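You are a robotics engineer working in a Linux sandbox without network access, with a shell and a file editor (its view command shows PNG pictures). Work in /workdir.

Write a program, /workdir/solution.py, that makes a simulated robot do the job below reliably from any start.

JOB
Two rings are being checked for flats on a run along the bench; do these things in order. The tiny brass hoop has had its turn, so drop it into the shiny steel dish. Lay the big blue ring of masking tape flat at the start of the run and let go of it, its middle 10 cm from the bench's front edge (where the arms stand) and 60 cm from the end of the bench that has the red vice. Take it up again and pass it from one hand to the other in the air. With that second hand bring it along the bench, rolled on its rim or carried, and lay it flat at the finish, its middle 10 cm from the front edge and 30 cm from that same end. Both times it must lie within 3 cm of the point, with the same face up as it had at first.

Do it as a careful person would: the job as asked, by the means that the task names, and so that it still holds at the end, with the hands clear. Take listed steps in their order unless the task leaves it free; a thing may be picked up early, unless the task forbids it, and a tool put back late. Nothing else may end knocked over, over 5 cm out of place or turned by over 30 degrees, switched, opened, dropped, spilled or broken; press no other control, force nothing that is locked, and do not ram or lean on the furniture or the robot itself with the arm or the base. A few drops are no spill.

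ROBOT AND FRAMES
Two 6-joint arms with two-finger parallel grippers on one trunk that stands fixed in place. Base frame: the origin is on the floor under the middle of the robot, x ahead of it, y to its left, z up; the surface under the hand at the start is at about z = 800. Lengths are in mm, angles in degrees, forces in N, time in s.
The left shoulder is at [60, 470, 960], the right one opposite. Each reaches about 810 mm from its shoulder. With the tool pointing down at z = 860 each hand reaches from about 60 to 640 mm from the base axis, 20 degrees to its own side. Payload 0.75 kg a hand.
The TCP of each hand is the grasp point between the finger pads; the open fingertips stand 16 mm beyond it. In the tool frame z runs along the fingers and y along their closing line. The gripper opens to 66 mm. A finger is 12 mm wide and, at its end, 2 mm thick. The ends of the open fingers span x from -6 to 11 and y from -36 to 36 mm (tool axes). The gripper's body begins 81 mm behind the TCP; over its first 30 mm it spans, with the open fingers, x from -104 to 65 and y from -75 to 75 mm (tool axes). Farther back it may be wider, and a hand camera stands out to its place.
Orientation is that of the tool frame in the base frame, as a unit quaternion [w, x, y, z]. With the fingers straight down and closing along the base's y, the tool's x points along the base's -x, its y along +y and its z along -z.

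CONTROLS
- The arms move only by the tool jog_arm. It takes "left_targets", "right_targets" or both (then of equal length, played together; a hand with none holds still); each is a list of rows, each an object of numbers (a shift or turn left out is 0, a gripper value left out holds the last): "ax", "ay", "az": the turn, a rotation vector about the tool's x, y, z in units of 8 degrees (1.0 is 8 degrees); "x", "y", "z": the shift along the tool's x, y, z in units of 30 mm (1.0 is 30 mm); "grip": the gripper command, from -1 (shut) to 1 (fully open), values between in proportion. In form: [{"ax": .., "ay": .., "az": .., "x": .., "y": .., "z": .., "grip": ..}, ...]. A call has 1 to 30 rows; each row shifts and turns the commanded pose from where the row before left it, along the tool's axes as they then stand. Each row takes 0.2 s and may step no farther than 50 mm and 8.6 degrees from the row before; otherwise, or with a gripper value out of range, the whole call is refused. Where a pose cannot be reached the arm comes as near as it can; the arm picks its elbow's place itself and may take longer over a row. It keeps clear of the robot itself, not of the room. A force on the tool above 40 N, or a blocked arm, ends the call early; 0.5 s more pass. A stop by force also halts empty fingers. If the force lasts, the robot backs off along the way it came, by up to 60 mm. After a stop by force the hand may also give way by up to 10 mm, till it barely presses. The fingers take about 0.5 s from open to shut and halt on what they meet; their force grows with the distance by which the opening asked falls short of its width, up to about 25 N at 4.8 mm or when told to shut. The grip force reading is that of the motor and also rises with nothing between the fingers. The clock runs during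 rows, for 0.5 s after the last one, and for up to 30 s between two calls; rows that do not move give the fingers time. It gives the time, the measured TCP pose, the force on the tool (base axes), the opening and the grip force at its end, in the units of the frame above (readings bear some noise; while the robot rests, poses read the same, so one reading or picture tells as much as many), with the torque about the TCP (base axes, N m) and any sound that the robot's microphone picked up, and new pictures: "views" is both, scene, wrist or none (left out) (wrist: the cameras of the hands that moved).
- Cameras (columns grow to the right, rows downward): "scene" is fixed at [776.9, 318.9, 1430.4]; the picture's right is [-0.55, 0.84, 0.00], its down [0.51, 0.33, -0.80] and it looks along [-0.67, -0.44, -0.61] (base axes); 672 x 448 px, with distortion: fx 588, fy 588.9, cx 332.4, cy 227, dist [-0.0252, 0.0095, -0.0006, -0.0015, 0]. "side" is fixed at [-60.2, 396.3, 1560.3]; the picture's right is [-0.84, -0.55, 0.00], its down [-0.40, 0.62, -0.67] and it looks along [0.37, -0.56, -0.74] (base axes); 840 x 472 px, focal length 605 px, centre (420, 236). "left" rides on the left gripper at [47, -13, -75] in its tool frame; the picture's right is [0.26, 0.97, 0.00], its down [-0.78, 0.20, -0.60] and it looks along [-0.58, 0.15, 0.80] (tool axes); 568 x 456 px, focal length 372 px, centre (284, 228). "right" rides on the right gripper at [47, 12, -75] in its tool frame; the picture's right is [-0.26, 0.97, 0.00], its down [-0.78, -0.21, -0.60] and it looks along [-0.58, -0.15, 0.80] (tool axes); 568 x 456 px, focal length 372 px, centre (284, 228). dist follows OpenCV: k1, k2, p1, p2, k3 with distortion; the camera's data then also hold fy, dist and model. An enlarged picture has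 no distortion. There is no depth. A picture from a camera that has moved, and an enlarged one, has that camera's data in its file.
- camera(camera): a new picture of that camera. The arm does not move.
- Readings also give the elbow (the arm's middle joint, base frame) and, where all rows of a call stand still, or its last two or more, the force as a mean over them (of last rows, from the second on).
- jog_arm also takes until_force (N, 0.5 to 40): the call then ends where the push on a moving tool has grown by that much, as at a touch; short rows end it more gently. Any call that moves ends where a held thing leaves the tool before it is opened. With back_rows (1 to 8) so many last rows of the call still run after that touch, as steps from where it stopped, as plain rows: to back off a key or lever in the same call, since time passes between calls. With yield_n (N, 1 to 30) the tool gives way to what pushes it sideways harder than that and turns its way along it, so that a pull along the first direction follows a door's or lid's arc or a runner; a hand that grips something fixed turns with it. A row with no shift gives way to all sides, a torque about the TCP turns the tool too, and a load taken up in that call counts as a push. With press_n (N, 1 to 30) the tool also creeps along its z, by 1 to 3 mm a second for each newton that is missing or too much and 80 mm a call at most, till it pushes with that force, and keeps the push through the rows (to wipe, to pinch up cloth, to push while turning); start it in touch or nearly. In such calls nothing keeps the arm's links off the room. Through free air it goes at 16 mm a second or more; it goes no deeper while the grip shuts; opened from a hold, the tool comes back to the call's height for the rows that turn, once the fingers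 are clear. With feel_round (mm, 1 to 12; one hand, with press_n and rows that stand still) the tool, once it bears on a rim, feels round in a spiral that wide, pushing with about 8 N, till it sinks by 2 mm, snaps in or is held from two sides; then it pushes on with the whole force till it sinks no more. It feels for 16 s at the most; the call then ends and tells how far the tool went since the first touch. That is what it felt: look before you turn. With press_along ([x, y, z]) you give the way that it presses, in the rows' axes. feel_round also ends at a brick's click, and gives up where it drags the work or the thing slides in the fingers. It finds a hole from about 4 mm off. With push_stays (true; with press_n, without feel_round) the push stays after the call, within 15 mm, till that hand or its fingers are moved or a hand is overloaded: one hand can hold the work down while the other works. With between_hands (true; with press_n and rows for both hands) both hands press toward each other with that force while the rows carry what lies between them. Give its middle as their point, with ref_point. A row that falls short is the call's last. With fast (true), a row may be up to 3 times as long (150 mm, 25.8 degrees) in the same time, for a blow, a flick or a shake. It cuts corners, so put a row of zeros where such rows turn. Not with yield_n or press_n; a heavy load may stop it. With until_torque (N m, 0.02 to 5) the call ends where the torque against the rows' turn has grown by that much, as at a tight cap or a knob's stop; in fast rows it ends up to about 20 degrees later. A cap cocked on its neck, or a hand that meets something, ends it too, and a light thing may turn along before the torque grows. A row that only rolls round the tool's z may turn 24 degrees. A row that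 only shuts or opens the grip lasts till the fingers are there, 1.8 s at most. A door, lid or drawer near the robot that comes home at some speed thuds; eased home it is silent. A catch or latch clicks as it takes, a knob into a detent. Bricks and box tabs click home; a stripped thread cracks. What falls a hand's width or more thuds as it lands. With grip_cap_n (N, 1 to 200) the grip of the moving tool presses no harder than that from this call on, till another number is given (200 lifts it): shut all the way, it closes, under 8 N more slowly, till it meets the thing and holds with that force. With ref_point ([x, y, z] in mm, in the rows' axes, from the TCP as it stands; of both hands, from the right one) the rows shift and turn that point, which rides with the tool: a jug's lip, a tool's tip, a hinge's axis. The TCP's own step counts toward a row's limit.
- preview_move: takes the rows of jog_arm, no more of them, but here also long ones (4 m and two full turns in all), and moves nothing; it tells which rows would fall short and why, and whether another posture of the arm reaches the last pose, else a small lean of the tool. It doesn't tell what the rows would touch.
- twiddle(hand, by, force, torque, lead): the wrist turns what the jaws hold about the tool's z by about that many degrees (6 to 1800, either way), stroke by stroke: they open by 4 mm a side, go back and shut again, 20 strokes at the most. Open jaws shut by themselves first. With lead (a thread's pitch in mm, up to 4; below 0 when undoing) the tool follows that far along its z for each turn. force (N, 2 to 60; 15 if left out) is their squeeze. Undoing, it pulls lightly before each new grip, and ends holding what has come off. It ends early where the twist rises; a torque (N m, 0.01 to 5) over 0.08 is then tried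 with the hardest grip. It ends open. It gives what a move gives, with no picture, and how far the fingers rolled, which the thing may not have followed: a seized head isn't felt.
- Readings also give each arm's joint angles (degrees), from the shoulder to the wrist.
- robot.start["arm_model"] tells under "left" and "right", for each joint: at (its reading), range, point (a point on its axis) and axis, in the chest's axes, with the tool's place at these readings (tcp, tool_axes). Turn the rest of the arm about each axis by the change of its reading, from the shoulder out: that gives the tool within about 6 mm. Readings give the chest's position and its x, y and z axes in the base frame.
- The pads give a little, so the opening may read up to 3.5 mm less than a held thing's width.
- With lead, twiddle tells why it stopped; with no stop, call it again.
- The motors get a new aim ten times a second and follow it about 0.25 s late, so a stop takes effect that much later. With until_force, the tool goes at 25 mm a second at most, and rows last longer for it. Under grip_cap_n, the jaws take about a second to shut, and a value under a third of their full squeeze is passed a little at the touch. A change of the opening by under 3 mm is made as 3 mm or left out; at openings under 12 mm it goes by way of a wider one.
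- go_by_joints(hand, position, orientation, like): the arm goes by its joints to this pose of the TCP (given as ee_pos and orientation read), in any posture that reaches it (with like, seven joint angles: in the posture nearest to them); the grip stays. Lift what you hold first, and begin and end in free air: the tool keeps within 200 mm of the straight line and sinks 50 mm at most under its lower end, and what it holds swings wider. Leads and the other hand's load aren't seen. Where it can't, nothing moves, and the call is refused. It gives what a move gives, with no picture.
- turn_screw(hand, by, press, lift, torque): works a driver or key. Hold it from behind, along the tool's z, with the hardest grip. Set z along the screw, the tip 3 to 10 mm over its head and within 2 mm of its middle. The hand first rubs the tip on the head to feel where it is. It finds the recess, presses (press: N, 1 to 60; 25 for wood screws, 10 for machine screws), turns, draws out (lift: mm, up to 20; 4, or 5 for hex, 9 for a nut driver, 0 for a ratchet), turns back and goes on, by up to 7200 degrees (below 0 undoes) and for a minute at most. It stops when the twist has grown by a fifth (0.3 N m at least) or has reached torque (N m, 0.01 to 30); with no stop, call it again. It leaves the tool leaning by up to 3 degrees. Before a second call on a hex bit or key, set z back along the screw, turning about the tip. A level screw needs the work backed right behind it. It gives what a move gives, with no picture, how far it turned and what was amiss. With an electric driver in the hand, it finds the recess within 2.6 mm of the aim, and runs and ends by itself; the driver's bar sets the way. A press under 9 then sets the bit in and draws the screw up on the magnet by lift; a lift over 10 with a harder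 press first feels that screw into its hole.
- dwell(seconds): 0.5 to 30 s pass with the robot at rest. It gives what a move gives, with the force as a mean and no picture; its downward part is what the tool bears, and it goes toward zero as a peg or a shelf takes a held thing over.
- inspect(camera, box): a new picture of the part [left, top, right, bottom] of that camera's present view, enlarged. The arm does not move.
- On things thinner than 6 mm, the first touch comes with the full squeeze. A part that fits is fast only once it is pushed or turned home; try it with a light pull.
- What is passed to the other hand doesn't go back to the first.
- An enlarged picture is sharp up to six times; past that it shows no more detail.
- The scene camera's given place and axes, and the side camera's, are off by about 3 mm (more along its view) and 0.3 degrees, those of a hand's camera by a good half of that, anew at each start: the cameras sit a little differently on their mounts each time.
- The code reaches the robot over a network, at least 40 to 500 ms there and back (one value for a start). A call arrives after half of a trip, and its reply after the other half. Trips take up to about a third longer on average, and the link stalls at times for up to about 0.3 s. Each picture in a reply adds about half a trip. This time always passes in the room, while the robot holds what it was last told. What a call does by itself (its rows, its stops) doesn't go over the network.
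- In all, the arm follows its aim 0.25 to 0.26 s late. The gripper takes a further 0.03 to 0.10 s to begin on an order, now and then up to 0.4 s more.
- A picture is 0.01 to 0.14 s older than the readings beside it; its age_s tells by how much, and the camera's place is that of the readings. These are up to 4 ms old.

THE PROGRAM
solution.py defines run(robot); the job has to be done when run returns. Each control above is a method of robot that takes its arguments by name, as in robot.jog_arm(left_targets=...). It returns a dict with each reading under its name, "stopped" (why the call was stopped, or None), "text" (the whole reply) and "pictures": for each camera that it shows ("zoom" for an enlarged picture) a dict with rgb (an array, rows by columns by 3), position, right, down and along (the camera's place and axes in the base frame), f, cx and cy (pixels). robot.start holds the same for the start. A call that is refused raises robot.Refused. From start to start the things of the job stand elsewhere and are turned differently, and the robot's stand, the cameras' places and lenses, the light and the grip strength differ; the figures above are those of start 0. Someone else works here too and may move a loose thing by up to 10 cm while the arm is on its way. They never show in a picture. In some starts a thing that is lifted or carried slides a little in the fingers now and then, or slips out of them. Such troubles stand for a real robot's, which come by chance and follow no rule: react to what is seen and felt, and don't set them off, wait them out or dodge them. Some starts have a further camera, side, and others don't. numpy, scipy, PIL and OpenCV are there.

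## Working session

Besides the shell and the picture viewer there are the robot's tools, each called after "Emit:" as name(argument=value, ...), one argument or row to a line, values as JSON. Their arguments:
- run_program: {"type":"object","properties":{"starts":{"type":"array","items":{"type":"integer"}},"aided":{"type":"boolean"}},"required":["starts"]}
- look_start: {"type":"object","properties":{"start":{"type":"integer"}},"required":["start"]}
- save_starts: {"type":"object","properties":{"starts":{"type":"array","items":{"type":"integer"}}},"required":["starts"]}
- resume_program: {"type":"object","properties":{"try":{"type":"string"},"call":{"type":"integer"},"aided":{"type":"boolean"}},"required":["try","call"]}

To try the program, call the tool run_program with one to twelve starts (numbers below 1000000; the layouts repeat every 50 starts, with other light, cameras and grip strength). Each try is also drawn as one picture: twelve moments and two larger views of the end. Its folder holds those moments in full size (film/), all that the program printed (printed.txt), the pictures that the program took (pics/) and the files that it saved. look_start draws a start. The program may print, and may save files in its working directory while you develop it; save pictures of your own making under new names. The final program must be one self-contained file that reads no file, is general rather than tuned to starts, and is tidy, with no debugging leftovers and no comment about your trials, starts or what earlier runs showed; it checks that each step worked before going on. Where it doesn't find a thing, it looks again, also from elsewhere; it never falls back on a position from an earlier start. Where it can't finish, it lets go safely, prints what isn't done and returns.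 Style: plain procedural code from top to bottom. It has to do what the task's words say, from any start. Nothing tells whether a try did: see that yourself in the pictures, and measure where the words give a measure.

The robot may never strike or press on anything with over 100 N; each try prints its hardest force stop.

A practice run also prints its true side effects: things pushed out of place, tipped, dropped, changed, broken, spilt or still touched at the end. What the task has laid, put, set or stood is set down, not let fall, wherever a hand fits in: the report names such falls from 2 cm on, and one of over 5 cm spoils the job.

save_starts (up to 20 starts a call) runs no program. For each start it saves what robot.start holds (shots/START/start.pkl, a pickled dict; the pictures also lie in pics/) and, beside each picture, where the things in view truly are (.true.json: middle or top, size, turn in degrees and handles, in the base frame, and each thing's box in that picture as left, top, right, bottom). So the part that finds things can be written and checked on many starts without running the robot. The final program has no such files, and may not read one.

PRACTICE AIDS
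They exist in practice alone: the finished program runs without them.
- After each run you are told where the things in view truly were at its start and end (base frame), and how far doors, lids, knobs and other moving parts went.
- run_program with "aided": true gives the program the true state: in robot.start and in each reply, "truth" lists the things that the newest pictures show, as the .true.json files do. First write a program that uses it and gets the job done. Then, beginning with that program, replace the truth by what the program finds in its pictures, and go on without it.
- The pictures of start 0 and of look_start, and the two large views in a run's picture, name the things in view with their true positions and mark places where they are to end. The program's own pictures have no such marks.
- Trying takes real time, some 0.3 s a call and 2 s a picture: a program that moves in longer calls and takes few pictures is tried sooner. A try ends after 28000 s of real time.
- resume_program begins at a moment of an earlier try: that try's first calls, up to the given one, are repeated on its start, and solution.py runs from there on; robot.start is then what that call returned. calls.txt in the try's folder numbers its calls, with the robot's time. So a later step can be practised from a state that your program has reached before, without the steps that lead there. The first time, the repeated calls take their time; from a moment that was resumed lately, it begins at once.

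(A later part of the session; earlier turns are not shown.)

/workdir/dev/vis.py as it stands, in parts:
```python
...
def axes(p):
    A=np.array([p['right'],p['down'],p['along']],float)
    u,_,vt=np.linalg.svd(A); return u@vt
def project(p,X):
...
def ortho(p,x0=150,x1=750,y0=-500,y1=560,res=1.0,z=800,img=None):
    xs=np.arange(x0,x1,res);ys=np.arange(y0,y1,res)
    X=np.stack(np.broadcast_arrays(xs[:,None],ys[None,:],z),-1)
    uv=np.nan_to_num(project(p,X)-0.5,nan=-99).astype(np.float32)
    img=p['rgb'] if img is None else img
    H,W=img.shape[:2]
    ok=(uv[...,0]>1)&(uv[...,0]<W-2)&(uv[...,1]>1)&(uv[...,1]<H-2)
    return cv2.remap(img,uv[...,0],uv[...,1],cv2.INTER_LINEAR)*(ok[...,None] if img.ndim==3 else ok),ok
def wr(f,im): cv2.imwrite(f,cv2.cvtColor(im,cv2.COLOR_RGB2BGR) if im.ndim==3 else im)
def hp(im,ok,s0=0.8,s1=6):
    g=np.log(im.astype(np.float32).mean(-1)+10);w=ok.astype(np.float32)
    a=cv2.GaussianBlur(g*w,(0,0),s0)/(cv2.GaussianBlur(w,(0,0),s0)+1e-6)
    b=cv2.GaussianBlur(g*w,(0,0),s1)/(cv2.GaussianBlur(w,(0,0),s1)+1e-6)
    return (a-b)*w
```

View /workdir/v/a.png

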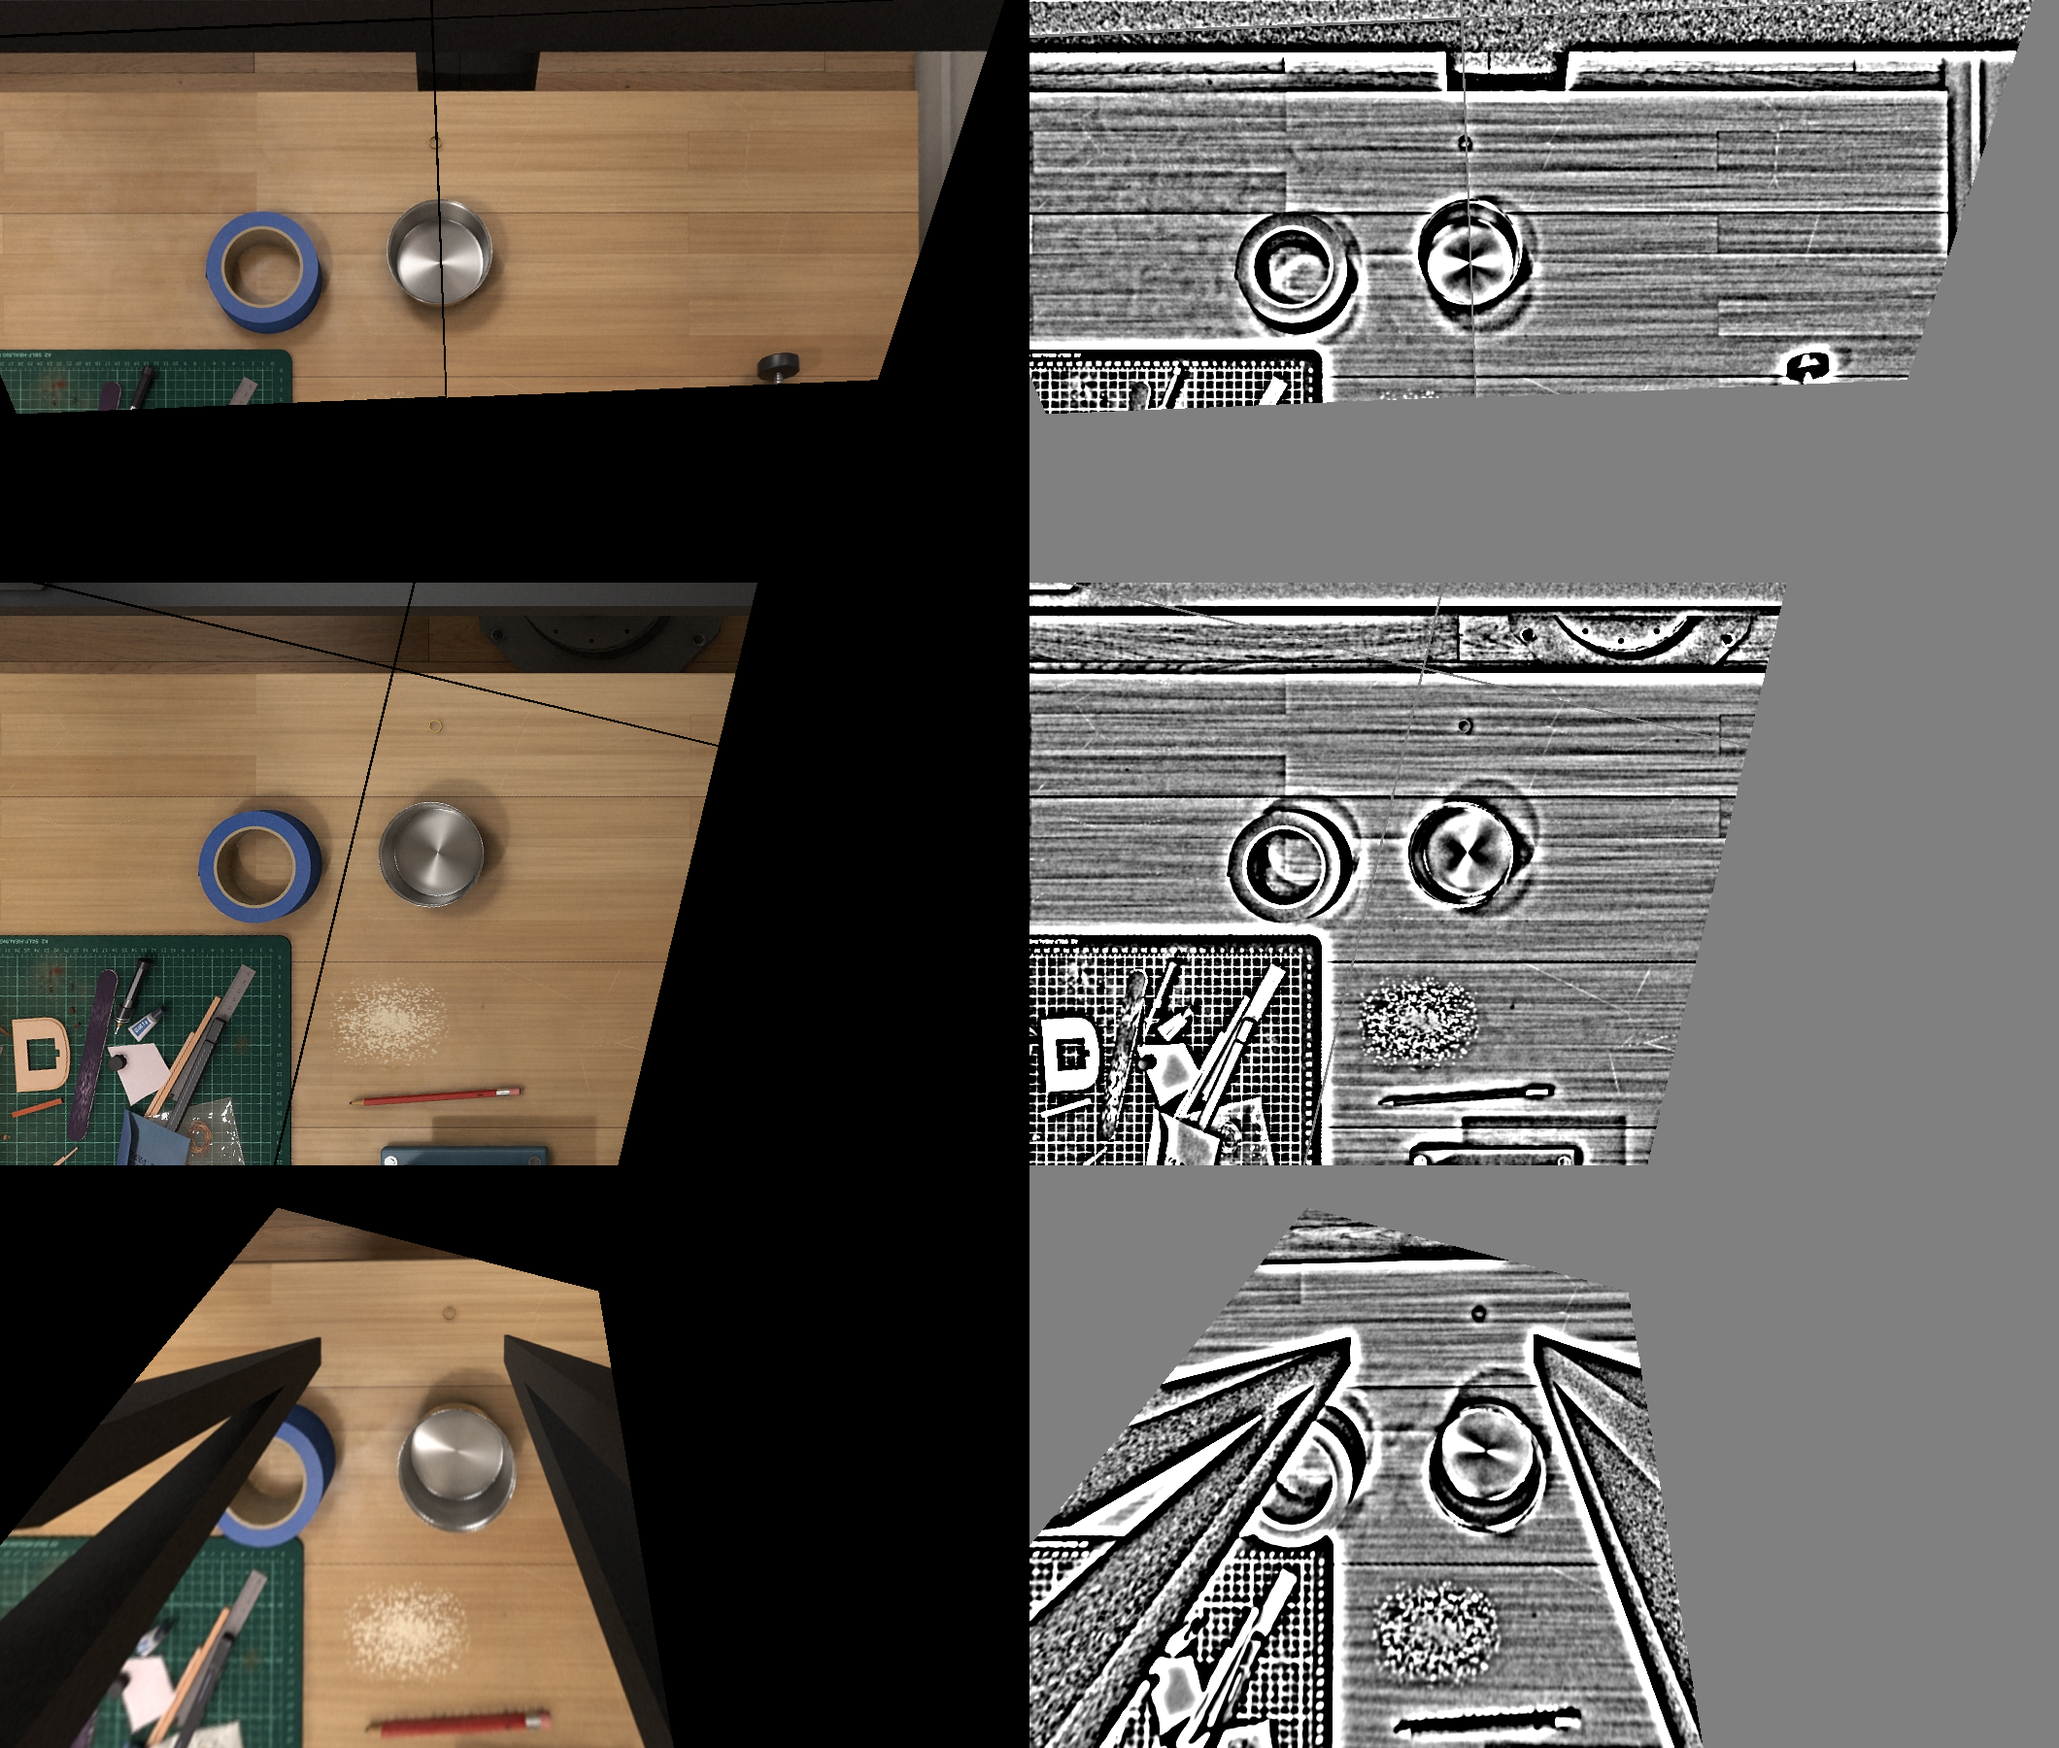

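```bash
cd /workdir && cat > dev/reg.py <<'E'
import sys; sys.path.insert(0,'dev')
from vis import *
from scipy.optimize import least_squares
X0,Y0=150,-500
def woodmask(o,ok):
    f=cv2.GaussianBlur(o.astype(np.float32),(0,0),1)+1
    r,g,b=f[...,0],f[...,1],f[...,2]
    m=ok&(r>70)&(r/b>1.2)&(g/r>0.6)&(g/r<0.92)
    return cv2.erode(m.astype(np.uint8),np.ones((5,5),np.uint8))>0
def feat(o,ok):
    m=woodmask(o,ok)
    h=hp(o,m,0.8,4)
    w=m.astype(np.float32)
    s=np.sqrt(cv2.GaussianBlur(h*h,(0,0),6)/(cv2.GaussianBlur(w,(0,0),6)+1e-3))
    a=h/(s+0.002)
    d=hp(o,m,1.0,5)
    d=d-cv2.blur(d,(21,1))/(cv2.blur(w,(21,1))+1e-3)
    d*=w
    s=np.sqrt(cv2.GaussianBlur(d*d,(0,0),6)/(cv2.GaussianBlur(w,(0,0),6)+1e-3))
    return np.dstack([a,d/(s+0.001)]).astype(np.float32),m
def mosaic(L):
    F=0;Wt=0
    for tag,r,c in L:
        if tag.startswith('tile:'):
            o,ok=ortho(r['pictures']['zoom']); f,m=feat(o,ok)
            F=F+f;Wt=Wt+m
    return (F/np.maximum(Wt,1)[...,None]).astype(np.float32),Wt>0
def moved(p,v):
    R=Rot.from_rotvec(v[3:],degrees=True).as_matrix()
    q=dict(p);q['position']=p['position']+v[:3]
    for k in('right','down','along'): q[k]=R@p[k]
    return q
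def back(p,uv,z=800):
    d=np.stack([(uv[...,0]-p['cx'])/p['f'],(uv[...,1]-p['cy'])/p['f'],np.ones(uv.shape[:-1])],-1)@axes(p)
    return p['position']+d*((z-p['position'][2])/d[...,2])[...,None]
def register(p,F,K,v0=np.zeros(6),verbose=False):
    v=v0.copy()
    for S in (32,12,5,3):
        q=moved(p,v)
        o,ok=ortho(q); f,m=feat(o,ok)
        P=20;A=[];B=[];C=[]
        for i in range(P+S,f.shape[0]-P-S,14):
            for j in range(P+S,f.shape[1]-P-S,14):
                if not m[i,j] or m[i-P:i+P+1,j-P:j+P+1].mean()<0.6 or K[i-P:i+P+1,j-P:j+P+1].mean()<0.6: continue
                if np.hypot(i+X0-q['position'][0],j+Y0-q['position'][1])>1.8*(q['position'][2]-800): continue
                c=cv2.matchTemplate(F[i-P-S:i+P+S+1,j-P-S:j+P+S+1],f[i-P:i+P+1,j-P:j+P+1],cv2.TM_CCORR_NORMED)
                a,b=np.unravel_index(c.argmax(),c.shape)
                if min(a,b)==0 or max(a,b)==2*S: continue
                da=0.5*(c[a-1,b]-c[a+1,b])/(c[a-1,b]-2*c[a,b]+c[a+1,b]-1e-9);db=0.5*(c[a,b-1]-c[a,b+1])/(c[a,b-1]-2*c[a,b]+c[a,b+1]-1e-9)
                A.append([i+X0,j+Y0,800]);B.append([i+X0+a-S+da,j+Y0+b-S+db]);C.append(c[a,b])
        if len(A)<6: return v,0,0,0
        A=np.array(A,float);B=np.array(B);C=np.array(C);uv=project(q,A)
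        def res(v): return np.concatenate([((back(moved(p,v),uv)[:,:2]-B)*[1,0.6]*np.clip(C,0.1,1)[:,None]*2).ravel(),v[:3]/15,v[3:]/5])
        for sc in ((10,3,1) if S>10 else (1,0.4)):
            v=least_squares(res,v,loss='cauchy',f_scale=sc).x
        e=back(moved(p,v),uv)[:,:2]-B
        inl=np.hypot(*e.T)<1.2
        if verbose: print(S,v,len(A),inl.sum(),np.median(C))
    return v,len(A),inl.sum(),np.median(C)
if __name__=='__main__':
    out=[]
    for run in sys.argv[1:]:
        L=pickle.load(open(run+'/log.pkl','rb'));F,K=mosaic(L)
        for tag,r,c in L:
            if tag=='look':
                for h,p in r['pictures'].items():
                    v,n,i,cc=register(p,F,K)
                    R=Rot.from_rotvec(v[3:],degrees=True).as_matrix()
                    dt=v[:3]+(R-np.eye(3))@(np.array(r[h+'_ee_pos'])-p['position'])
                    print(run[-3:],h,np.round(r[h+'_ee_pos']),'dcam',v[:3].round(1),'dtcp',dt.round(1),'rot',v[3:].round(1),n,i,'%.2f'%cc)
                    out.append((run,h,{k:x for k,x in r.items() if k not in('pictures','truth')},L[0][1]['arm_model'],v,dt,n,i,cc,p['position']))
    pickle.dump(out,open('dev/reg_out.pkl','wb'))
E
time python3 dev/reg.py runs/003_start13 runs/003_start9 runs/003_start0
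```

```text
t13 right [ 327. -253. 1003.] dcam [ 3.6 -4.   1.1] dtcp [-0.2 -4.8 -1. ] rot [ 0.2  2.6 -1.4] 306 258 0.59
t13 right [ 329. -152.  906.] dcam [ 5.8 -5.1  1.3] dtcp [ 1.9 -7.3 -0.5] rot [-0.6  2.6 -1.9] 219 214 0.63
t13 right [329.  -2. 902.] dcam [ 7.5 -8.   1.7] dtcp [ 3.8 -9.8 -0.1] rot [-0.7  2.5 -1.3] 258 245 0.57
t13 right [333.  51. 901.] dcam [ 7.4 -9.9  0.5] dtcp [  4.1 -11.7  -1.1] rot [-1.   2.4 -0.5] 281 257 0.58
t13 right [261. -50. 986.] dcam [ 7.4 -7.8  1.5] dtcp [  3.7 -10.1  -0.2] rot [-1.   2.5 -1.2] 498 434 0.57
t13 right [ 259. -150.  895.] dcam [ 7.  -7.1  2.1] dtcp [ 4.2 -9.3 -0. ] rot [-0.7  2.7 -1.9] 238 231 0.61
t13 right [ 447. -151.  904.] dcam [ 4.7 -6.8  3.6] dtcp [ 1.5 -7.5  1.8] rot [ 0.3  3.  -1.7] 266 246 0.54
t13 right [ 399. -150.  890.] dcam [ 5.4 -7.2  0.3] dtcp [ 2.9 -7.2  0. ] rot [ 0.3  2.9 -1.7] 191 172 0.50
t13 right [ 398. -150.  890.] dcam [ 4.9 -4.1  0.5] dtcp [ 4.1 -3.3  1.6] rot [ 1.2  3.  -1.1] 100 96 0.52
t13 right [ 399. -101.  903.] dcam [ 8.4 -8.2  2.2] dtcp [ 4.4 -8.8  1.7] rot [-0.2  2.6 -1.7] 127 108 0.57
t13 right [ 398. -100.  936.] dcam [ 5.7 -6.2  2. ] dtcp [ 1.7 -7.6  0. ] rot [-0.3  2.7 -1.3] 247 224 0.64
t13 right [ 399. -200.  942.] dcam [ 5.4 -4.9 -0. ] dtcp [ 0.5 -4.3  0.6] rot [ 0.2  2.7 -1.5] 313 261 0.58
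t13 right [ 399. -200.  942.] dcam [ 6.3 -2.8  2.1] dtcp [ 2.  -0.7  2.9] rot [ 1.2  2.8 -0.7] 275 258 0.58
t13 right [ 397. -102.  923.] dcam [ 7.8 -4.5  1.2] dtcp [ 3.  -3.3  2. ] rot [ 0.6  3.1 -0.7] 191 186 0.62
t13 right [ 330. -295.  996.] dcam [ 4.4 -5.1  2. ] dtcp [ 0.3 -4.9 -0.4] rot [ 0.9  2.8 -1.4] 258 236 0.60
t13 left [ 331.  252. 1006.] dcam [ 4.9  3.6 -4.9] dtcp [ 6.5  6.1 -3.5] rot [ 5.2 -0.4 -5.1] 331 274 0.57
t13 left [327. 152. 904.] dcam [ 6.3  5.5 -3.4] dtcp [ 8.6  6.4 -1.7] rot [ 4.7 -0.9 -6.1] 283 247 0.57
t13 left [329.   4. 902.] dcam [ 5.3  3.9 -4.9] dtcp [ 9.   6.1 -2.1] rot [ 5.1 -2.  -5.1] 254 242 0.57
t13 left [327. -55. 901.] dcam [ 1.6  9.7 -5.9] dtcp [ 4.9 12.7 -3.3] rot [ 4.7 -1.9 -3.5] 217 209 0.57
t13 left [262.  47. 988.] dcam [ 7.4  4.6 -5.8] dtcp [11.5  6.7 -2.7] rot [ 4.8 -2.3 -4.7] 606 530 0.57
t13 left [259. 145. 895.] dcam [11.4  5.3 -0.1] dtcp [10.1  7.2 -1.4] rot [ 4.6 -1.3 -6.5] 273 250 0.64
t13 left [447. 146. 905.] dcam [6.1 0.5 2.3] dtcp [ 4.1  4.6 -0.2] rot [ 5.6 -0.3 -5.2] 330 283 0.57
t13 left [400. 148. 888.] dcam [10.   0.6  2.7] dtcp [ 5.8  6.6 -1. ] rot [ 5.  -0.3 -5.9] 245 230 0.63
t13 left [398. 144. 890.] dcam [ 6.2 -1.  -2.4] dtcp [-3.5  1.4 -7.7] rot [ 4.  -1.  -7.7] 138 133 0.64
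t13 left [400.  95. 904.] dcam [ 4.4 -2.3  6.3] dtcp [3.8 4.3 6.1] rot [ 4.6  0.3 -2.8] 223 199 0.59
t13 left [400.  94. 935.] dcam [ 4.3  3.7 -3.7] dtcp [ 6.7  6.2 -1.8] rot [ 4.9 -1.  -4.8] 342 298 0.59
t13 left [399. 193. 941.] dcam [ 2.2 -2.4 -7.2] dtcp [ 7.   5.3 -2.3] rot [ 5.4  0.2 -5.5] 310 291 0.59
t13 left [398. 194. 942.] dcam [-2.  -6.5 -9.7] dtcp [-0.5  1.4 -9.2] rot [ 4.1 -0.3 -7.1] 308 286 0.60
t13 left [397.  97. 924.] dcam [-2.5 -4.3 -9.5] dtcp [ 0.3  3.3 -9.2] rot [ 4.1 -1.3 -6.9] 259 253 0.62
t13 left [332. 294. 996.] dcam [ 6.1  2.6 -3.1] dtcp [ 6.5  5.1 -2.5] rot [ 5.2  0.5 -5.5] 241 229 0.58
rt9 right [ 331. -253. 1000.] dcam [ 7.8  2.5 -8.9] dtcp [11.9 -1.4 -5.5] rot [-5.  -2.6  3.1] 307 290 0.50
rt9 right [ 332. -152.  902.] dcam [ 6.4  1.4 -8.1] dtcp [11.4 -0.3 -4.4] rot [-4.1 -3.1  4.3] 165 141 0.43
rt9 right [330.  -3. 900.] dcam [ 6.2  2.8 -8.8] dtcp [12.   0.5 -4.4] rot [-3.7 -4.   2.8] 181 151 0.41
rt9 right [327.  53. 900.] dcam [22.3 -4.5 -7.6] dtcp [23.5 -9.9 -5.7] rot [-3.8 -1.  -0.6] 133 90 0.41
rt9 right [264. -44. 985.] dcam [28.5  5.5  1.8] dtcp [27.7  1.7  2.1] rot [-3.4  0.8  1. ] 197 75 0.33
rt9 right [ 259. -145.  890.] dcam [10.9  0.1 -5.2] dtcp [13.5 -1.3 -4.2] rot [-3.5 -3.4  4.7] 214 199 0.41
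rt9 right [ 448. -144.  900.] dcam [-2.   1.2 -2.5] dtcp [-0.4 -2.6 -2.9] rot [-4.8 -2.4  3.6] 162 134 0.46
rt9 right [ 400. -147.  887.] dcam [12.  -7.9 -5.9] dtcp [ 7.  -8.4 -6.8] rot [-0.9  1.   4.5] 126 59 0.37
rt9 right [ 398. -146.  889.] dcam [ 20.2  -1.6 -18.5] dtcp [  9.5   0.  -16.9] rot [1.5 4.2 5.5] 32 14 0.29
rt9 right [403. -96. 900.] dcam [-3.  -1.6 -0.8] dtcp [ 1.7 -4.2  0. ] rot [-2. -3.  2.] 90 66 0.40
rt9 right [399. -96. 934.] dcam [-4.6  2.2 -7.6] dtcp [ 0.5 -1.2 -3.6] rot [-4.6 -3.2  3. ] 256 205 0.51
rt9 right [ 399. -195.  938.] dcam [ 4.8  7.8 -9.6] dtcp [11.4  0.7 -5.5] rot [-5.  -2.6  3.5] 295 253 0.47
rt9 right [ 400. -195.  938.] dcam [ -1.6  11.7 -12.5] dtcp [  1.9   3.2 -12.2] rot [-4.8 -1.8  4.4] 225 201 0.44
rt9 right [398. -98. 922.] dcam [ -1.7  11.8 -12. ] dtcp [  3.1   3.7 -11.9] rot [-4.7 -2.7  4.4] 165 144 0.41
rt9 right [ 331. -293.  996.] dcam [ 7.4  2.6 -8.8] dtcp [11.  -1.4 -5.7] rot [-5.2 -2.1  3.2] 297 282 0.55
rt9 left [ 328.  249. 1008.] dcam [-4.9 -2.2 -3.1] dtcp [-3.  -4.3 -2. ] rot [-0.3 -1.3 -1.9] 615 593 0.51
rt9 left [327. 155. 904.] dcam [ 6.7 -1.5 -3.7] dtcp [ 8.5 -3.8 -2.8] rot [-0.4 -1.1 -2.2] 308 303 0.52
rt9 left [328.   0. 906.] dcam [ 5.8 -0.9 -3.8] dtcp [ 7.5 -3.5 -3.1] rot [-0.6 -1.  -2.1] 242 220 0.49
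rt9 left [330. -54. 904.] dcam [ 6.  -1.5 -3.4] dtcp [ 7.6 -4.1 -2.7] rot [-0.7 -0.9 -2. ] 228 201 0.46
rt9 left [261.  47. 991.] dcam [ 6.5 -1.4 -4.7] dtcp [ 8.1 -4.  -4.1] rot [-0.6 -0.9 -2.1] 528 459 0.45
rt9 left [260. 145. 896.] dcam [ 6.3 -2.  -4.1] dtcp [ 6.5 -4.3 -3. ] rot [-0.6 -1.  -2.3] 230 219 0.47
rt9 left [450. 146. 904.] dcam [ 5.1 -2.8 -4. ] dtcp [ 5.6 -4.7 -2.9] rot [-0.3 -1.3 -2.2] 235 190 0.46
rt9 left [400. 147. 890.] dcam [ 4.4 -2.6 -3.7] dtcp [ 4.3 -3.6 -3.1] rot [-0.5 -1.3 -2.2] 219 204 0.48
rt9 left [400. 145. 891.] dcam [ 5.  -2.1 -2.3] dtcp [ 4.7 -2.3 -2. ] rot [ 0.1 -2.2 -1.4] 130 118 0.45
rt9 left [401.  96. 904.] dcam [ 4.7 -1.5 -4.7] dtcp [ 4.7 -2.8 -4.7] rot [-0.6 -0.2 -2.3] 201 196 0.46
rt9 left [400.  96. 937.] dcam [ 6.  -1.6 -4.2] dtcp [ 7.8 -3.8 -3.3] rot [-0.3 -1.1 -2.1] 309 272 0.50
rt9 left [399. 196. 942.] dcam [14.9 -0.4 -0.5] dtcp [13.3 -1.2 -0.7] rot [-0.5  0.8  0.8] 212 90 0.43
rt9 left [399. 196. 944.] dcam [ 5.4 -0.9 -3.9] dtcp [ 8.4 -0.  -4.2] rot [ 0.4 -1.9 -1.3] 280 269 0.52
rt9 left [400.  98. 926.] dcam [ 5.2  0.5 -3.4] dtcp [ 8.3  0.7 -3.7] rot [-0.  -2.  -1.4] 240 236 0.51
rt9 left [ 331.  296. 1000.] dcam [-5.1 -1.5 -3.5] dtcp [-3.  -3.4 -2.4] rot [-0.2 -1.3 -2. ] 549 501 0.51
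rt0 right [ 327. -251. 1001.] dcam [ 3.  -2.4 -1.1] dtcp [ 3.7 -2.6 -0.6] rot [-1.8 -0.1  2.6] 224 210 0.45
rt0 right [ 330. -151.  905.] dcam [ 3.4 -1.7 -0.6] dtcp [ 4.2 -1.7 -0. ] rot [-1.7 -0.2  2.7] 127 112 0.51
rt0 right [332.  -1. 902.] dcam [ 2.5 -2.3 -0. ] dtcp [ 3.6 -2.2  0.7] rot [-1.5 -0.5  2.5] 203 192 0.52
rt0 right [332.  53. 902.] dcam [ 1.8 -4.  -0.7] dtcp [ 3.1 -4.   0.1] rot [-1.4 -0.6  2.1] 253 238 0.55
rt0 right [262. -46. 988.] dcam [ 3.2 -3.4 -0.6] dtcp [ 4.6 -3.2  0.2] rot [-1.4 -0.6  2.5] 431 395 0.49
rt0 right [ 259. -147.  892.] dcam [ 8.3 -4.1  0.1] dtcp [ 6.  -2.9 -0.6] rot [-0.7  0.6  3.2] 155 120 0.34
rt0 right [ 448. -148.  903.] dcam [ 4.9 -3.6  1.1] dtcp [ 3.3 -3.3  0.4] rot [-1.3  0.1  2.9] 217 185 0.59
rt0 right [ 399. -149.  887.] dcam [-5.3  3.3  1.6] dtcp [-5.1  1.3  0.4] rot [-1.7 -0.9  1.3] 150 91 0.38
rt0 right [ 398. -147.  889.] dcam [-2.9  4.3 -4.6] dtcp [-5.8  4.3 -5.3] rot [-0.7 -1.4  3. ] 70 52 0.35
rt0 right [399. -97. 903.] dcam [9.4 8.2 7.8] dtcp [5.5 4.  7.3] rot [-2.8  2.5  1. ] 82 49 0.35
rt0 right [398. -97. 934.] dcam [ 3.  -2.7 -1.8] dtcp [ 4.1 -2.8 -1.1] rot [-1.6 -0.3  2.5] 201 159 0.48
rt0 right [ 399. -195.  940.] dcam [-4.  -0.2  7.5] dtcp [-0.7 -1.6  7.9] rot [-0.5 -0.4  3.4] 241 173 0.41
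rt0 right [ 398. -195.  940.] dcam [-5.9  2.7 -2.2] dtcp [-5.1  0.2 -2.2] rot [-1.1 -0.4  3.2] 151 119 0.30
rt0 right [ 394. -101.  922.] dcam [-13.2  12.1  -3.8] dtcp [-9.   5.5 -3.9] rot [-3.8 -2.5  3.1] 123 69 0.32
rt0 right [ 330. -294.  994.] dcam [ 2.8 -3.  -1.3] dtcp [ 3.4 -3.1 -0.9] rot [-1.7 -0.   2.7] 161 145 0.36
rt0 left [ 330.  250. 1009.] dcam [ 5.5  1.4 -3.3] dtcp [ 7.   5.2 -1.7] rot [ 3.6 -1.  -1. ] 230 229 0.60
rt0 left [328. 152. 904.] dcam [ 4.4  0.9 -3.8] dtcp [ 6.7  3.8 -1.8] rot [ 3.4 -1.6 -1.7] 277 273 0.55
rt0 left [330.   2. 903.] dcam [ 3.6 -0.5 -4.3] dtcp [ 6.7  2.9 -1.7] rot [ 3.2 -2.3 -0.8] 230 208 0.47
rt0 left [331. -52. 903.] dcam [ -0.7   1.8 -11.8] dtcp [ 1.   8.  -9.5] rot [ 4.5 -1.5  0.5] 173 161 0.46
rt0 left [262.  50. 987.] dcam [ 5.   0.4 -4.8] dtcp [ 8.5  3.8 -1.9] rot [ 3.1 -2.6 -0.6] 526 498 0.47
rt0 left [261. 151. 893.] dcam [ 6.   1.4 -1.8] dtcp [ 7.4  4.1 -2. ] rot [ 3.1 -1.8 -2. ] 247 235 0.47
rt0 left [450. 151. 903.] dcam [ 3.6 -2.9 -0.6] dtcp [ 4.4  1.3 -1.7] rot [ 3.8 -1.  -1. ] 286 273 0.66
rt0 left [401. 150. 890.] dcam [ 3.7 -1.9  1. ] dtcp [ 4.1  2.8 -1.6] rot [ 3.7 -1.1 -1.4] 210 194 0.53
rt0 left [400. 150. 891.] dcam [ 0.7 -2.9 -2.2] dtcp [-3.5 -0.8 -6.6] rot [ 3.2  0.1 -3.1] 126 117 0.51
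rt0 left [401. 100. 904.] dcam [ 0.3 -4.2  3.2] dtcp [4.1 1.  3.6] rot [ 3.3 -2.4  0.2] 202 193 0.56
rt0 left [401.  99. 937.] dcam [ 3.8 -1.5 -3.5] dtcp [ 6.   2.6 -1.2] rot [ 3.6 -1.6 -0.7] 306 298 0.60
rt0 left [400. 200. 942.] dcam [ 3.7 -0.4 -4.8] dtcp [ 5.9  4.8 -1.5] rot [ 3.9 -0.9 -1.2] 164 163 0.62
rt0 left [400. 199. 943.] dcam [-0.5 -4.3 -8.4] dtcp [-0.7  1.5 -7.9] rot [ 3.4  0.4 -2.5] 254 249 0.55
rt0 left [398. 103. 925.] dcam [-0.7 -4.2 -8. ] dtcp [-0.3  1.5 -7.6] rot [ 3.3 -0.1 -2.4] 260 253 0.46
rt0 left [334. 299. 997.] dcam [ 4.3  1.8 -4.2] dtcp [ 5.5  5.7 -2.8] rot [ 3.6 -0.8 -1.1] 138 138 0.62
real	1m49.883s
user	1m46.896s
sys	0m2.361s
```

```bash
cd /workdir && cat > dev/a2.py <<'E'
import sys; sys.path.insert(0,'dev')
from vis import *
from scipy.optimize import least_squares
D=pickle.load(open('dev/reg_out.pkl','rb'))
J=[0,1,3,4,5,6]
def fk(m,q):
    R=np.eye(3);t=np.zeros(3)
    for j in J:
        a=np.array(m['axis'][j]);a/=np.linalg.norm(a);p=np.array(m['point'][j])+[0,0,960]
        Rj=Rot.from_rotvec(a*(q[j]-m['at'][j]),degrees=True).as_matrix()
        t=t+R@(p-Rj@p);R=R@Rj
    return R@(np.array(m['tcp'])+[0,0,960])+t,R@np.array(m['tool_axes']).T
def pose(r,h):
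    q=r[h+'_orientation'];return np.array(r[h+'_ee_pos']),Rot.from_quat([q[1],q[2],q[3],q[0]]).as_matrix()
for run,h in (('runs/003_start13','left'),('runs/003_start13','right'),('runs/003_start0','left'),('runs/003_start9','left')):
    d=[x for x in D if x[0]==run and x[1]==h]
    m=d[0][3][h]
    e=np.array([np.r_[fk(m,x[2][h+'_joint angles'])[0]-pose(x[2],h)[0],Rot.from_matrix(fk(m,x[2][h+'_joint angles'])[1]@pose(x[2],h)[1].T).as_rotvec(degrees=True)] for x in d])
    print(run,h,'fk vs reading',abs(e).max(0))
    for mode in ('base','tool','both'):
        def res(z):
            o=[]
            for x in d:
                q=np.array(x[2][h+'_joint angles']);p0,R0=fk(m,q);q2=q.copy();q2[J]+=z[:6];p1,R1=fk(m,q2)
                dt=p1-p0+(z[6:9] if mode!='tool' else 0)+(R1@z[9:12] if mode!='base' else 0)
                o.append(np.r_[dt-x[5],3*(Rot.from_matrix(R1@R0.T).as_rotvec(degrees=True)-x[4][3:])])
            return np.r_[np.ravel(o),z*0.01]
        s=least_squares(res,np.zeros(12),loss='cauchy',f_scale=1.5)
        r=res(s.x)[:-12].reshape(-1,6);r[:,3:]/=3
        print('  ',mode,s.x.round(1),'med abs res',np.median(abs(r),0))
    if run[-2:]=='13': print(r.round(1))
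E
python3 dev/a2.py
```

```text
runs/003_start13 left fk vs reading [0.57 0.55 0.6  0.14 0.08 0.16]
   base [ 1.1  0.3 -0.  -4.2  2.9 -3.3 10.2 -4.4 -0.5  0.   0.   0. ] med abs res [0.66 0.61 0.53 0.16 0.16 0.09]
   tool [ 0.6  2.  -2.6 -4.3  3.6 -3.8  0.  -0.   0.  -1.1 -0.6 -0.7] med abs res [0.77 1.72 1.57 0.15 0.15 0.16]
   both [ 1.2  0.2 -0.1 -4.2  3.1 -3.3 11.1 -3.8 -2.   0.3 -1.3  0.1] med abs res [0.54 0.67 0.43 0.16 0.16 0.08]
[[ 1.   0.9  1.5 -0.   0.4 -0. ]
 [-0.5 -0.4 -0.4  0.2  0.1  0. ]
 [-0.3 -0.4 -0.2 -0.2  0.1  0.1]
 [ 2.8 -7.2  0.8  0.  -0.2  0.1]
 [-0.5 -0.4  0.9 -0.1  0.   0.1]
 [-0.5  0.  -0.3  0.  -0.1  0.1]
 [ 0.6  0.9 -2.  -0.5  0.2 -0.2]
 [-0.2  0.3 -0.7 -0.  -0.   0.1]
 [-0.9  0.1 -0.9 -0.4  0.2 -0. ]
 [ 1.6 -0.7 -0.   0.3 -0.3 -0. ]
 [ 0.3 -0.7 -0.2  0.2  0.2 -0.1]
 [ 1.   1.   0.4 -0.3 -0.2  0. ]
 [-0.4  0.2  0.3 -0.3 -0.2 -0.2]
 [-0.6 -1.5 -0.3  0.  -0.1 -0.2]
 [-0.   1.9  0.7 -0.1  0.   0.1]]
runs/003_start13 right fk vs reading [0.46 0.38 0.59 0.16 0.1  0.13]
   base [-0.5 -0.3 -0.1  2.   2.4  0.5  9.2 -3.5 -3.   0.   0.   0. ] med abs res [0.44 0.5  0.47 0.1  0.14 0.06]
   tool [-1.5  0.7 -1.2  1.9  2.5 -0.4 -0.  -0.   0.   0.4 -1.4  0.6] med abs res [0.58 0.85 0.48 0.12 0.16 0.07]
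   both [-0.6 -0.2  0.1  2.   2.1  0.5  9.3 -2.6 -0.2  0.8 -0.9  1.3] med abs res [0.33 0.37 0.25 0.12 0.14 0.05]
[[ 0.3 -1.1  0.5  0.   0.2  0. ]
 [-0.2 -0.6  0.3  0.2  0.2  0.1]
 [-0.4  0.4  0.3 -0.1  0.2 -0. ]
 [ 0.2  1.9  1.5  0.1  0.3 -0.1]
 [-0.7  0.3  0.3 -0.   0.1  0. ]
 [-1.   0.2 -0.2 -0.1 -0.1 -0.1]
 [ 0.9  0.2 -1.8 -0.1 -0.2  0.2]
 [ 0.3 -0.1  0.  -0.3 -0.1  0. ]
 [ 0.7  0.2 -0.1 -0.2 -0.2  0.2]
 [-0.3 -0.  -0.2 -0.2 -0.1  0. ]
 [ 0.1 -0.4  0.3  0.1  0.2  0. ]
 [ 0.1 -0.6 -0.6  0.1  0.  -0. ]
 [ 0.4 -0.4 -0.2  0.1 -0.  -0.1]
 [-0.1  0.4 -0.3  0.1 -0.1 -0. ]
 [-0.5  0.2 -0.1 -0.4 -0.1 -0.1]]
runs/003_start0 left fk vs reading [0.45 0.83 0.57 0.1  0.11 0.11]
   base [ 1.2  0.1  0.  -3.6  1.6  0.9  7.5 -2.3 -1.5  0.   0.   0. ] med abs res [0.54 0.39 0.24 0.08 0.05 0.07]
   tool [ 0.7  1.2 -1.7 -3.6  2.1  0.5  0.   0.   0.  -1.2 -0.3  1. ] med abs res [0.83 1.09 1.01 0.05 0.08 0.11]
   both [ 1.2 -0.   0.1 -3.6  1.6  1.   8.  -1.7 -1.2 -0.7 -0.8  0.9] med abs res [0.19 0.21 0.18 0.07 0.06 0.07]
runs/003_start9 left fk vs reading [0.5  0.43 0.69 0.1  0.1  0.16]
   base [-0.   0.2 -0.  -0.5 -1.2 -2.   3.3 -1.6 -1.6  0.   0.   0. ] med abs res [1.07 0.82 0.46 0.09 0.09 0.06]
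   tool [-0.1  0.4 -0.4 -0.5 -1.1 -2.1 -0.   0.   0.  -2.1 -1.6  1.9] med abs res [0.57 0.87 0.22 0.08 0.08 0.08]
   both [ 0.2  0.   0.2 -0.5 -1.3 -1.7  4.2  0.7  0.2 -1.8 -1.7  2. ] med abs res [0.38 0.6  0.21 0.1  0.07 0.05]
```

```bash
cd /workdir && cat > dev/a3.py <<'E'
import sys; sys.path.insert(0,'dev')
from vis import *
import glob
# fingertips in start pictures
rows=[]
for h in ('left','right'):
    ims=[]
    for n in range(0,20):
        s=pickle.load(open(f'shots/{n}/start.pkl','rb'));p=s['pictures'][h]
        q=s[h+'_orientation'];R=Rot.from_quat([q[1],q[2],q[3],q[0]]).as_matrix();t=np.array(s[h+'_ee_pos'])
        if n<2: print(h,R.T@(p['position']-t),axes(p)@R)
        im=cv2.resize(p['rgb'],None,fx=3,fy=3,interpolation=cv2.INTER_CUBIC)
        cs=[]
        for sy in (-1,1):
            P=np.array([[x,33*sy,16] for x in(-6,0,6)]+[[0,33*sy,0],[0,36*sy,16]])@R.T+t
            uv=project(p,P)*3
            for u in uv: cv2.circle(im,tuple(np.round(u-0.5).astype(int)),2,(0,255,0),-1)
            c=uv[1].astype(int);cs.append(im[c[1]-110:c[1]+110,c[0]-60:c[0]+60])
        if n<8: ims.append(np.hstack(cs))
    rows.append(np.hstack(ims))
wr('v/a.png',np.vstack(rows))
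E
python3 dev/a3.py
```

```text
left [ 47.5  -11.45 -74.94] [[ 0.25  0.97 -0.  ]
 [-0.78  0.2  -0.6 ]
 [-0.58  0.15  0.8 ]]
left [ 47.58 -11.19 -75.41] [[ 0.26  0.97 -0.  ]
 [-0.78  0.21 -0.6 ]
 [-0.58  0.15  0.8 ]]
right [ 47.23  12.78 -76.42] [[-0.26  0.97 -0.  ]
 [-0.78 -0.21 -0.6 ]
 [-0.58 -0.15  0.8 ]]
right [ 46.91  12.84 -76.26] [[-0.26  0.97  0.  ]
 [-0.78 -0.21 -0.6 ]
 [-0.58 -0.15  0.8 ]]
```

View /workdir/v/a.png

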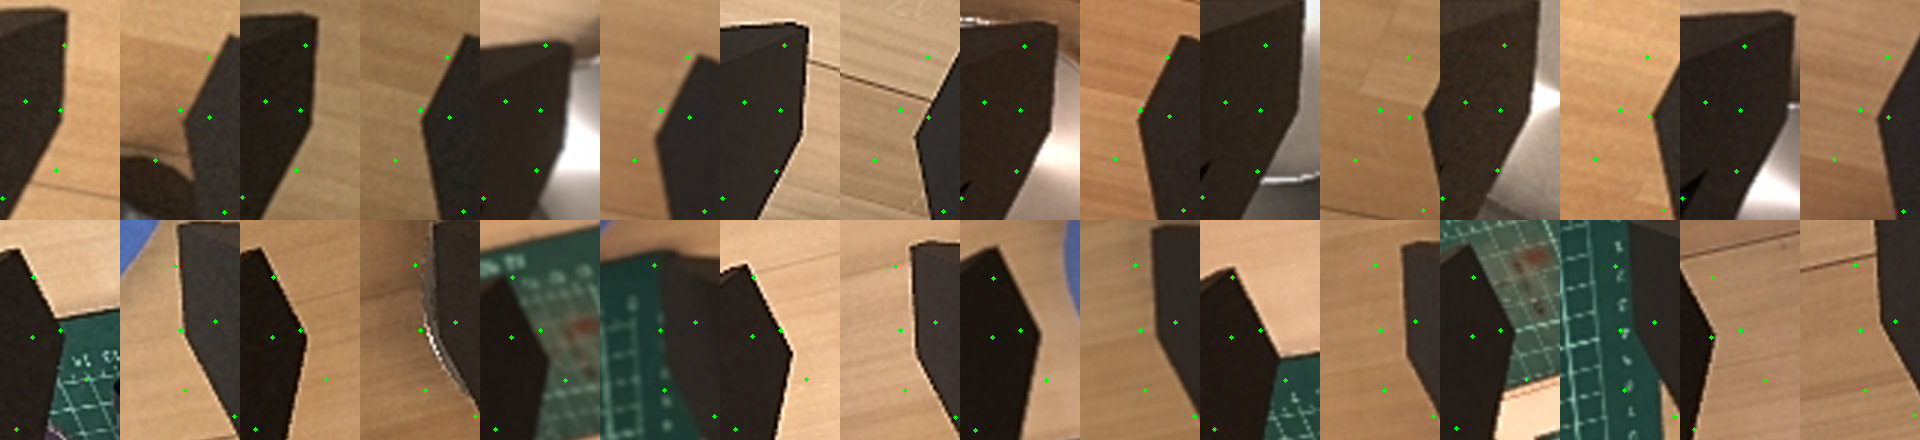

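```bash
cd /workdir && cat > dev/a4.py <<'E'
import sys; sys.path.insert(0,'dev')
from vis import *
from scipy.optimize import least_squares
exec(open('dev/a2.py').read().split("D=pickle")[0]); exec("J=[0,1,3,4,5,6]\n"+"def fk"+open('dev/a2.py').read().split("def fk")[1].split("for run,h in")[0])
def ik(m,p,R,q):
    q=np.array(q,float)
    def f(z):
        q[J]=z;a,b=fk(m,q);return np.r_[a-p,300*Rot.from_matrix(b@R.T).as_rotvec()]
    return least_squares(f,q[J].copy()).x
for run in ('runs/003_start13',):
    L=pickle.load(open(run+'/log.pkl','rb'))
    for h in ('left','right'):
        m=L[0][1]['arm_model'][h];prev=None;off=np.zeros(3)
        for tag,r,c in L:
            if tag=='look' and h in r['pictures'] or tag=='start':
                t,R=pose(r,h);p=r['pictures'][h]
                q=ik(m,t,R,r[h+'_joint angles'])
                if 'out of reach' in r['text']: off=np.array([0,46*(1 if h=='left' else -1),0])
                qc=ik(m,c[h][0]+off,c[h][1],r[h+'_joint angles'])
                print(h,(R.T@(p['position']-t)).round(1),'q-read',(q-np.array(r[h+'_joint angles'])[J]).round(1),'moved',None if prev is None else (q-prev).round(0),'lag',(qc-q).round(1))
                prev=q
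E
python3 dev/a4.py
```

```text
left [ 47.6 -11.  -75. ] q-read [-0.  -0.1  0.  -0.1 -0.1  0. ] moved None lag [0. 0. 0. 0. 0. 0.]
left [ 47.5 -11.2 -75.4] q-read [-0.  -0.1  0.   0.  -0.1  0. ] moved [-15. -24.  35.   1. -12. -15.] lag [ 0.7  0.8  0.2 -0.5 -0.2  0.7]
left [ 47.8 -10.8 -75.1] q-read [-0.   0.  -0.1  0.1 -0.1 -0.1] moved [ 11.  18.  -4.  -0. -13.  11.] lag [ 0.1  0.9 -0.6 -0.5 -0.4  0.2]
left [ 47.5 -11.1 -75.3] q-read [-0.1 -0.  -0.   0.1  0.  -0. ] moved [ 10.  24. -40.  -0.  16.  10.] lag [ 0.2  1.3 -1.9 -0.2  0.7  0.2]
left [ 47.9 -10.8 -75.2] q-read [-0.1  0.7 -1.4 -0.   0.8 -0.1] moved [  3.  25. -47.  -0.  23.   3.] lag [-0.2 -0.7  1.7 -0.2 -1.1 -0. ]
left [ 47.6 -11.1 -75.3] q-read [ 0.  -0.   0.1 -0.1 -0.  -0. ] moved [  2. -42.  60.  -0. -17.   2.] lag [ 0.1 -1.3 -0.3  0.2  0.1  0.2]
left [ 47.6 -10.8 -75.1] q-read [-0.   0.1 -0.1 -0.1 -0.   0.1] moved [ -6. -11.  36.   0. -25. -56.] lag [-0.3 -1.2  0.5  0.2 -0.6 -0.5]
left [ 47.5 -10.6 -75.3] q-read [ 0.  -0.1  0.1 -0.  -0.   0. ] moved [-19.  20. -35.   0.  13. -19.] lag [-0.1  1.  -0.8 -0.2 -0.1 -0.2]
left [ 47.6 -11.1 -75.3] q-read [-0.   0.  -0.1 -0.   0.1  0. ] moved [  4.  -5.  11.   0.  -5. -36.] lag [ 0.2 -1.6  0.3 -0.3 -0.3 -0.1]
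left [ 47.5 -11.1 -75. ] q-read [-0.  -0.  -0.1 -0.   0.   0.1] moved [-10.  -9.  19.  35. -23. -32.] lag [-0.2 -1.6  0.4 -0.4 -0.4  0.3]
left [ 47.7 -11.2 -75.3] q-read [ 0.   0.1 -0.2  0.   0.1 -0.1] moved [ 21.  37. -69. -53.  66.  39.] lag [ 0.   0.3  0.5 -0.2 -0.3 -0.3]
left [ 47.7 -11.  -75.2] q-read [-0.   0.  -0.   0.1 -0.1  0.1] moved [ -7. -23.  31.  19. -30.  86.] lag [-0.  -2.2  0.9 -0.3 -0.4  0.4]
left [ 47.7 -11.1 -75.2] q-read [-0.  0. -0. -0.  0. -0.] moved [ -9. -15.  23.   0.  -9.  81.] lag [-0.2 -1.4  0.5 -0.3 -0.2  0.2]
left [ 47.5 -11.2 -75. ] q-read [-0.1 -0.   0.   0.1  0.  -0.2] moved [-12.  -8.  17.  33. -19. -28.] lag [-0.2 -1.3  0.3 -0.3 -0.4  0. ]
left [ 47.6 -11.1 -75.3] q-read [-0.   0.  -0.  -0.1  0.   0.1] moved [ 12.  10. -11.  -2.  -6.  11.] lag [-0.   0.7 -0.4 -0.2 -0.3  0. ]
left [ 47.4 -11.2 -75.2] q-read [-0.1 -0.1  0.   0.  -0.1 -0.1] moved [ -6. -26.  14. -30.  27. -79.] lag [ 0.4 -0.8  0.2 -0.7  0.4  0.3]
right [ 46.7  12.8 -76.4] q-read [ 0.1 -0.1  0.1 -0.  -0.2  0. ] moved None lag [0. 0. 0. 0. 0. 0.]
right [ 47.1  12.6 -76.1] q-read [-0.1  0.1 -0.1  0.   0.1 -0.1] moved [-11.  -7.  31.   0. -25. -11.] lag [ 0.3  0.9 -0.4 -0.4 -0.6  0.4]
right [ 47.1  12.5 -76.1] q-read [ 0.   0.1 -0.2  0.   0.1  0.1] moved [ 11.  19.  -5.  -0. -13.  11.] lag [ 0.2  0.7  0.  -0.2 -0.9  0.3]
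right [ 46.8  13.  -76.3] q-read [-0.  -0.2  0.2 -0.  -0.2  0. ] moved [ 11.  24. -40.  -0.  16.  11.] lag [-0.1  0.7 -1.   0.   0.5  0.1]
right [ 47.1  13.  -76.2] q-read [ 0.   0.1 -0.2 -0.1  0.1  0. ] moved [  2.  22. -41.  -0.  20.   2.] lag [ 0.3  1.7 -3.3  0.1  1.3  0.5]
right [ 47.3  13.3 -76.1] q-read [-0.1 -0.   0.   0.2 -0.1 -0.1] moved [  2. -40.  56.   0. -15.   2.] lag [ 0.3 -0.6 -1.7 -0.   1.   0.5]
right [ 47.1  13.  -76.3] q-read [ 0.  -0.  -0.   0.   0.  -0.1] moved [ -6. -11.  35.  -0. -24. -56.] lag [ 0.1 -0.5 -0.4  0.1 -0.2  0.1]
right [ 47.   12.8 -76.5] q-read [-0.   0.  -0.   0.  -0.1 -0.1] moved [-19.  21. -35.   0.  13. -19.] lag [ 0.2  1.4 -1.7 -0.2  0.3  0.4]
right [ 47.5  12.7 -76. ] q-read [ 0.   0.  -0.1 -0.1  0.1  0.1] moved [  4.  -5.  11.  -0.  -5. -35.] lag [ 0.3 -1.  -0.3  0.  -0.3 -0.3]
right [ 47.1  12.9 -76.3] q-read [-0.1 -0.  -0.1  0.1  0.1 -0.1] moved [-10.  -8.  19.  35. -23. -32.] lag [ 0.4 -1.1 -0.2 -0.1 -0.7  0.6]
right [ 47.1  12.6 -76.2] q-read [ 0.  -0.1  0.1  0.  -0.2  0.1] moved [ 21.  35. -65. -53.  63.  40.] lag [ 0.3  2.7 -4.6 -0.4  2.2 -0.6]
right [ 47.   13.1 -76.4] q-read [ 0.1  0.   0.  -0.1  0.  -0. ] moved [ -6. -22.  28.  18. -28.  86.] lag [ 0.2 -0.8 -1.3 -0.1  0.3  0.6]
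right [ 47.2  12.9 -76.1] q-read [-0.   0.  -0.  -0.   0.  -0.1] moved [ -9. -14.  22.  -0.  -8.  81.] lag [ 0.3 -0.8 -0.5  0.  -0.1  0.9]
right [ 47.1  12.7 -76.2] q-read [-0.   0.1 -0.   0.   0.1  0. ] moved [-12.  -8.  17.  33. -18. -28.] lag [ 0.6 -1.  -0.1 -0.2 -0.8  0.8]
right [ 47.1  12.7 -76. ] q-read [ 0.  -0.  -0.1 -0.   0.1  0. ] moved [ 12.  10. -10.  -2.  -6.  11.] lag [ 0.5  1.  -1.1 -0.3 -0.7  0.8]
right [ 47.   12.7 -76.3] q-read [ 0.1 -0.   0.  -0.1 -0.   0.1] moved [ -6. -25.  14. -31.  27. -78.] lag [ 0.1 -0.7  0.1 -0.3 -0.  -0.2]
```

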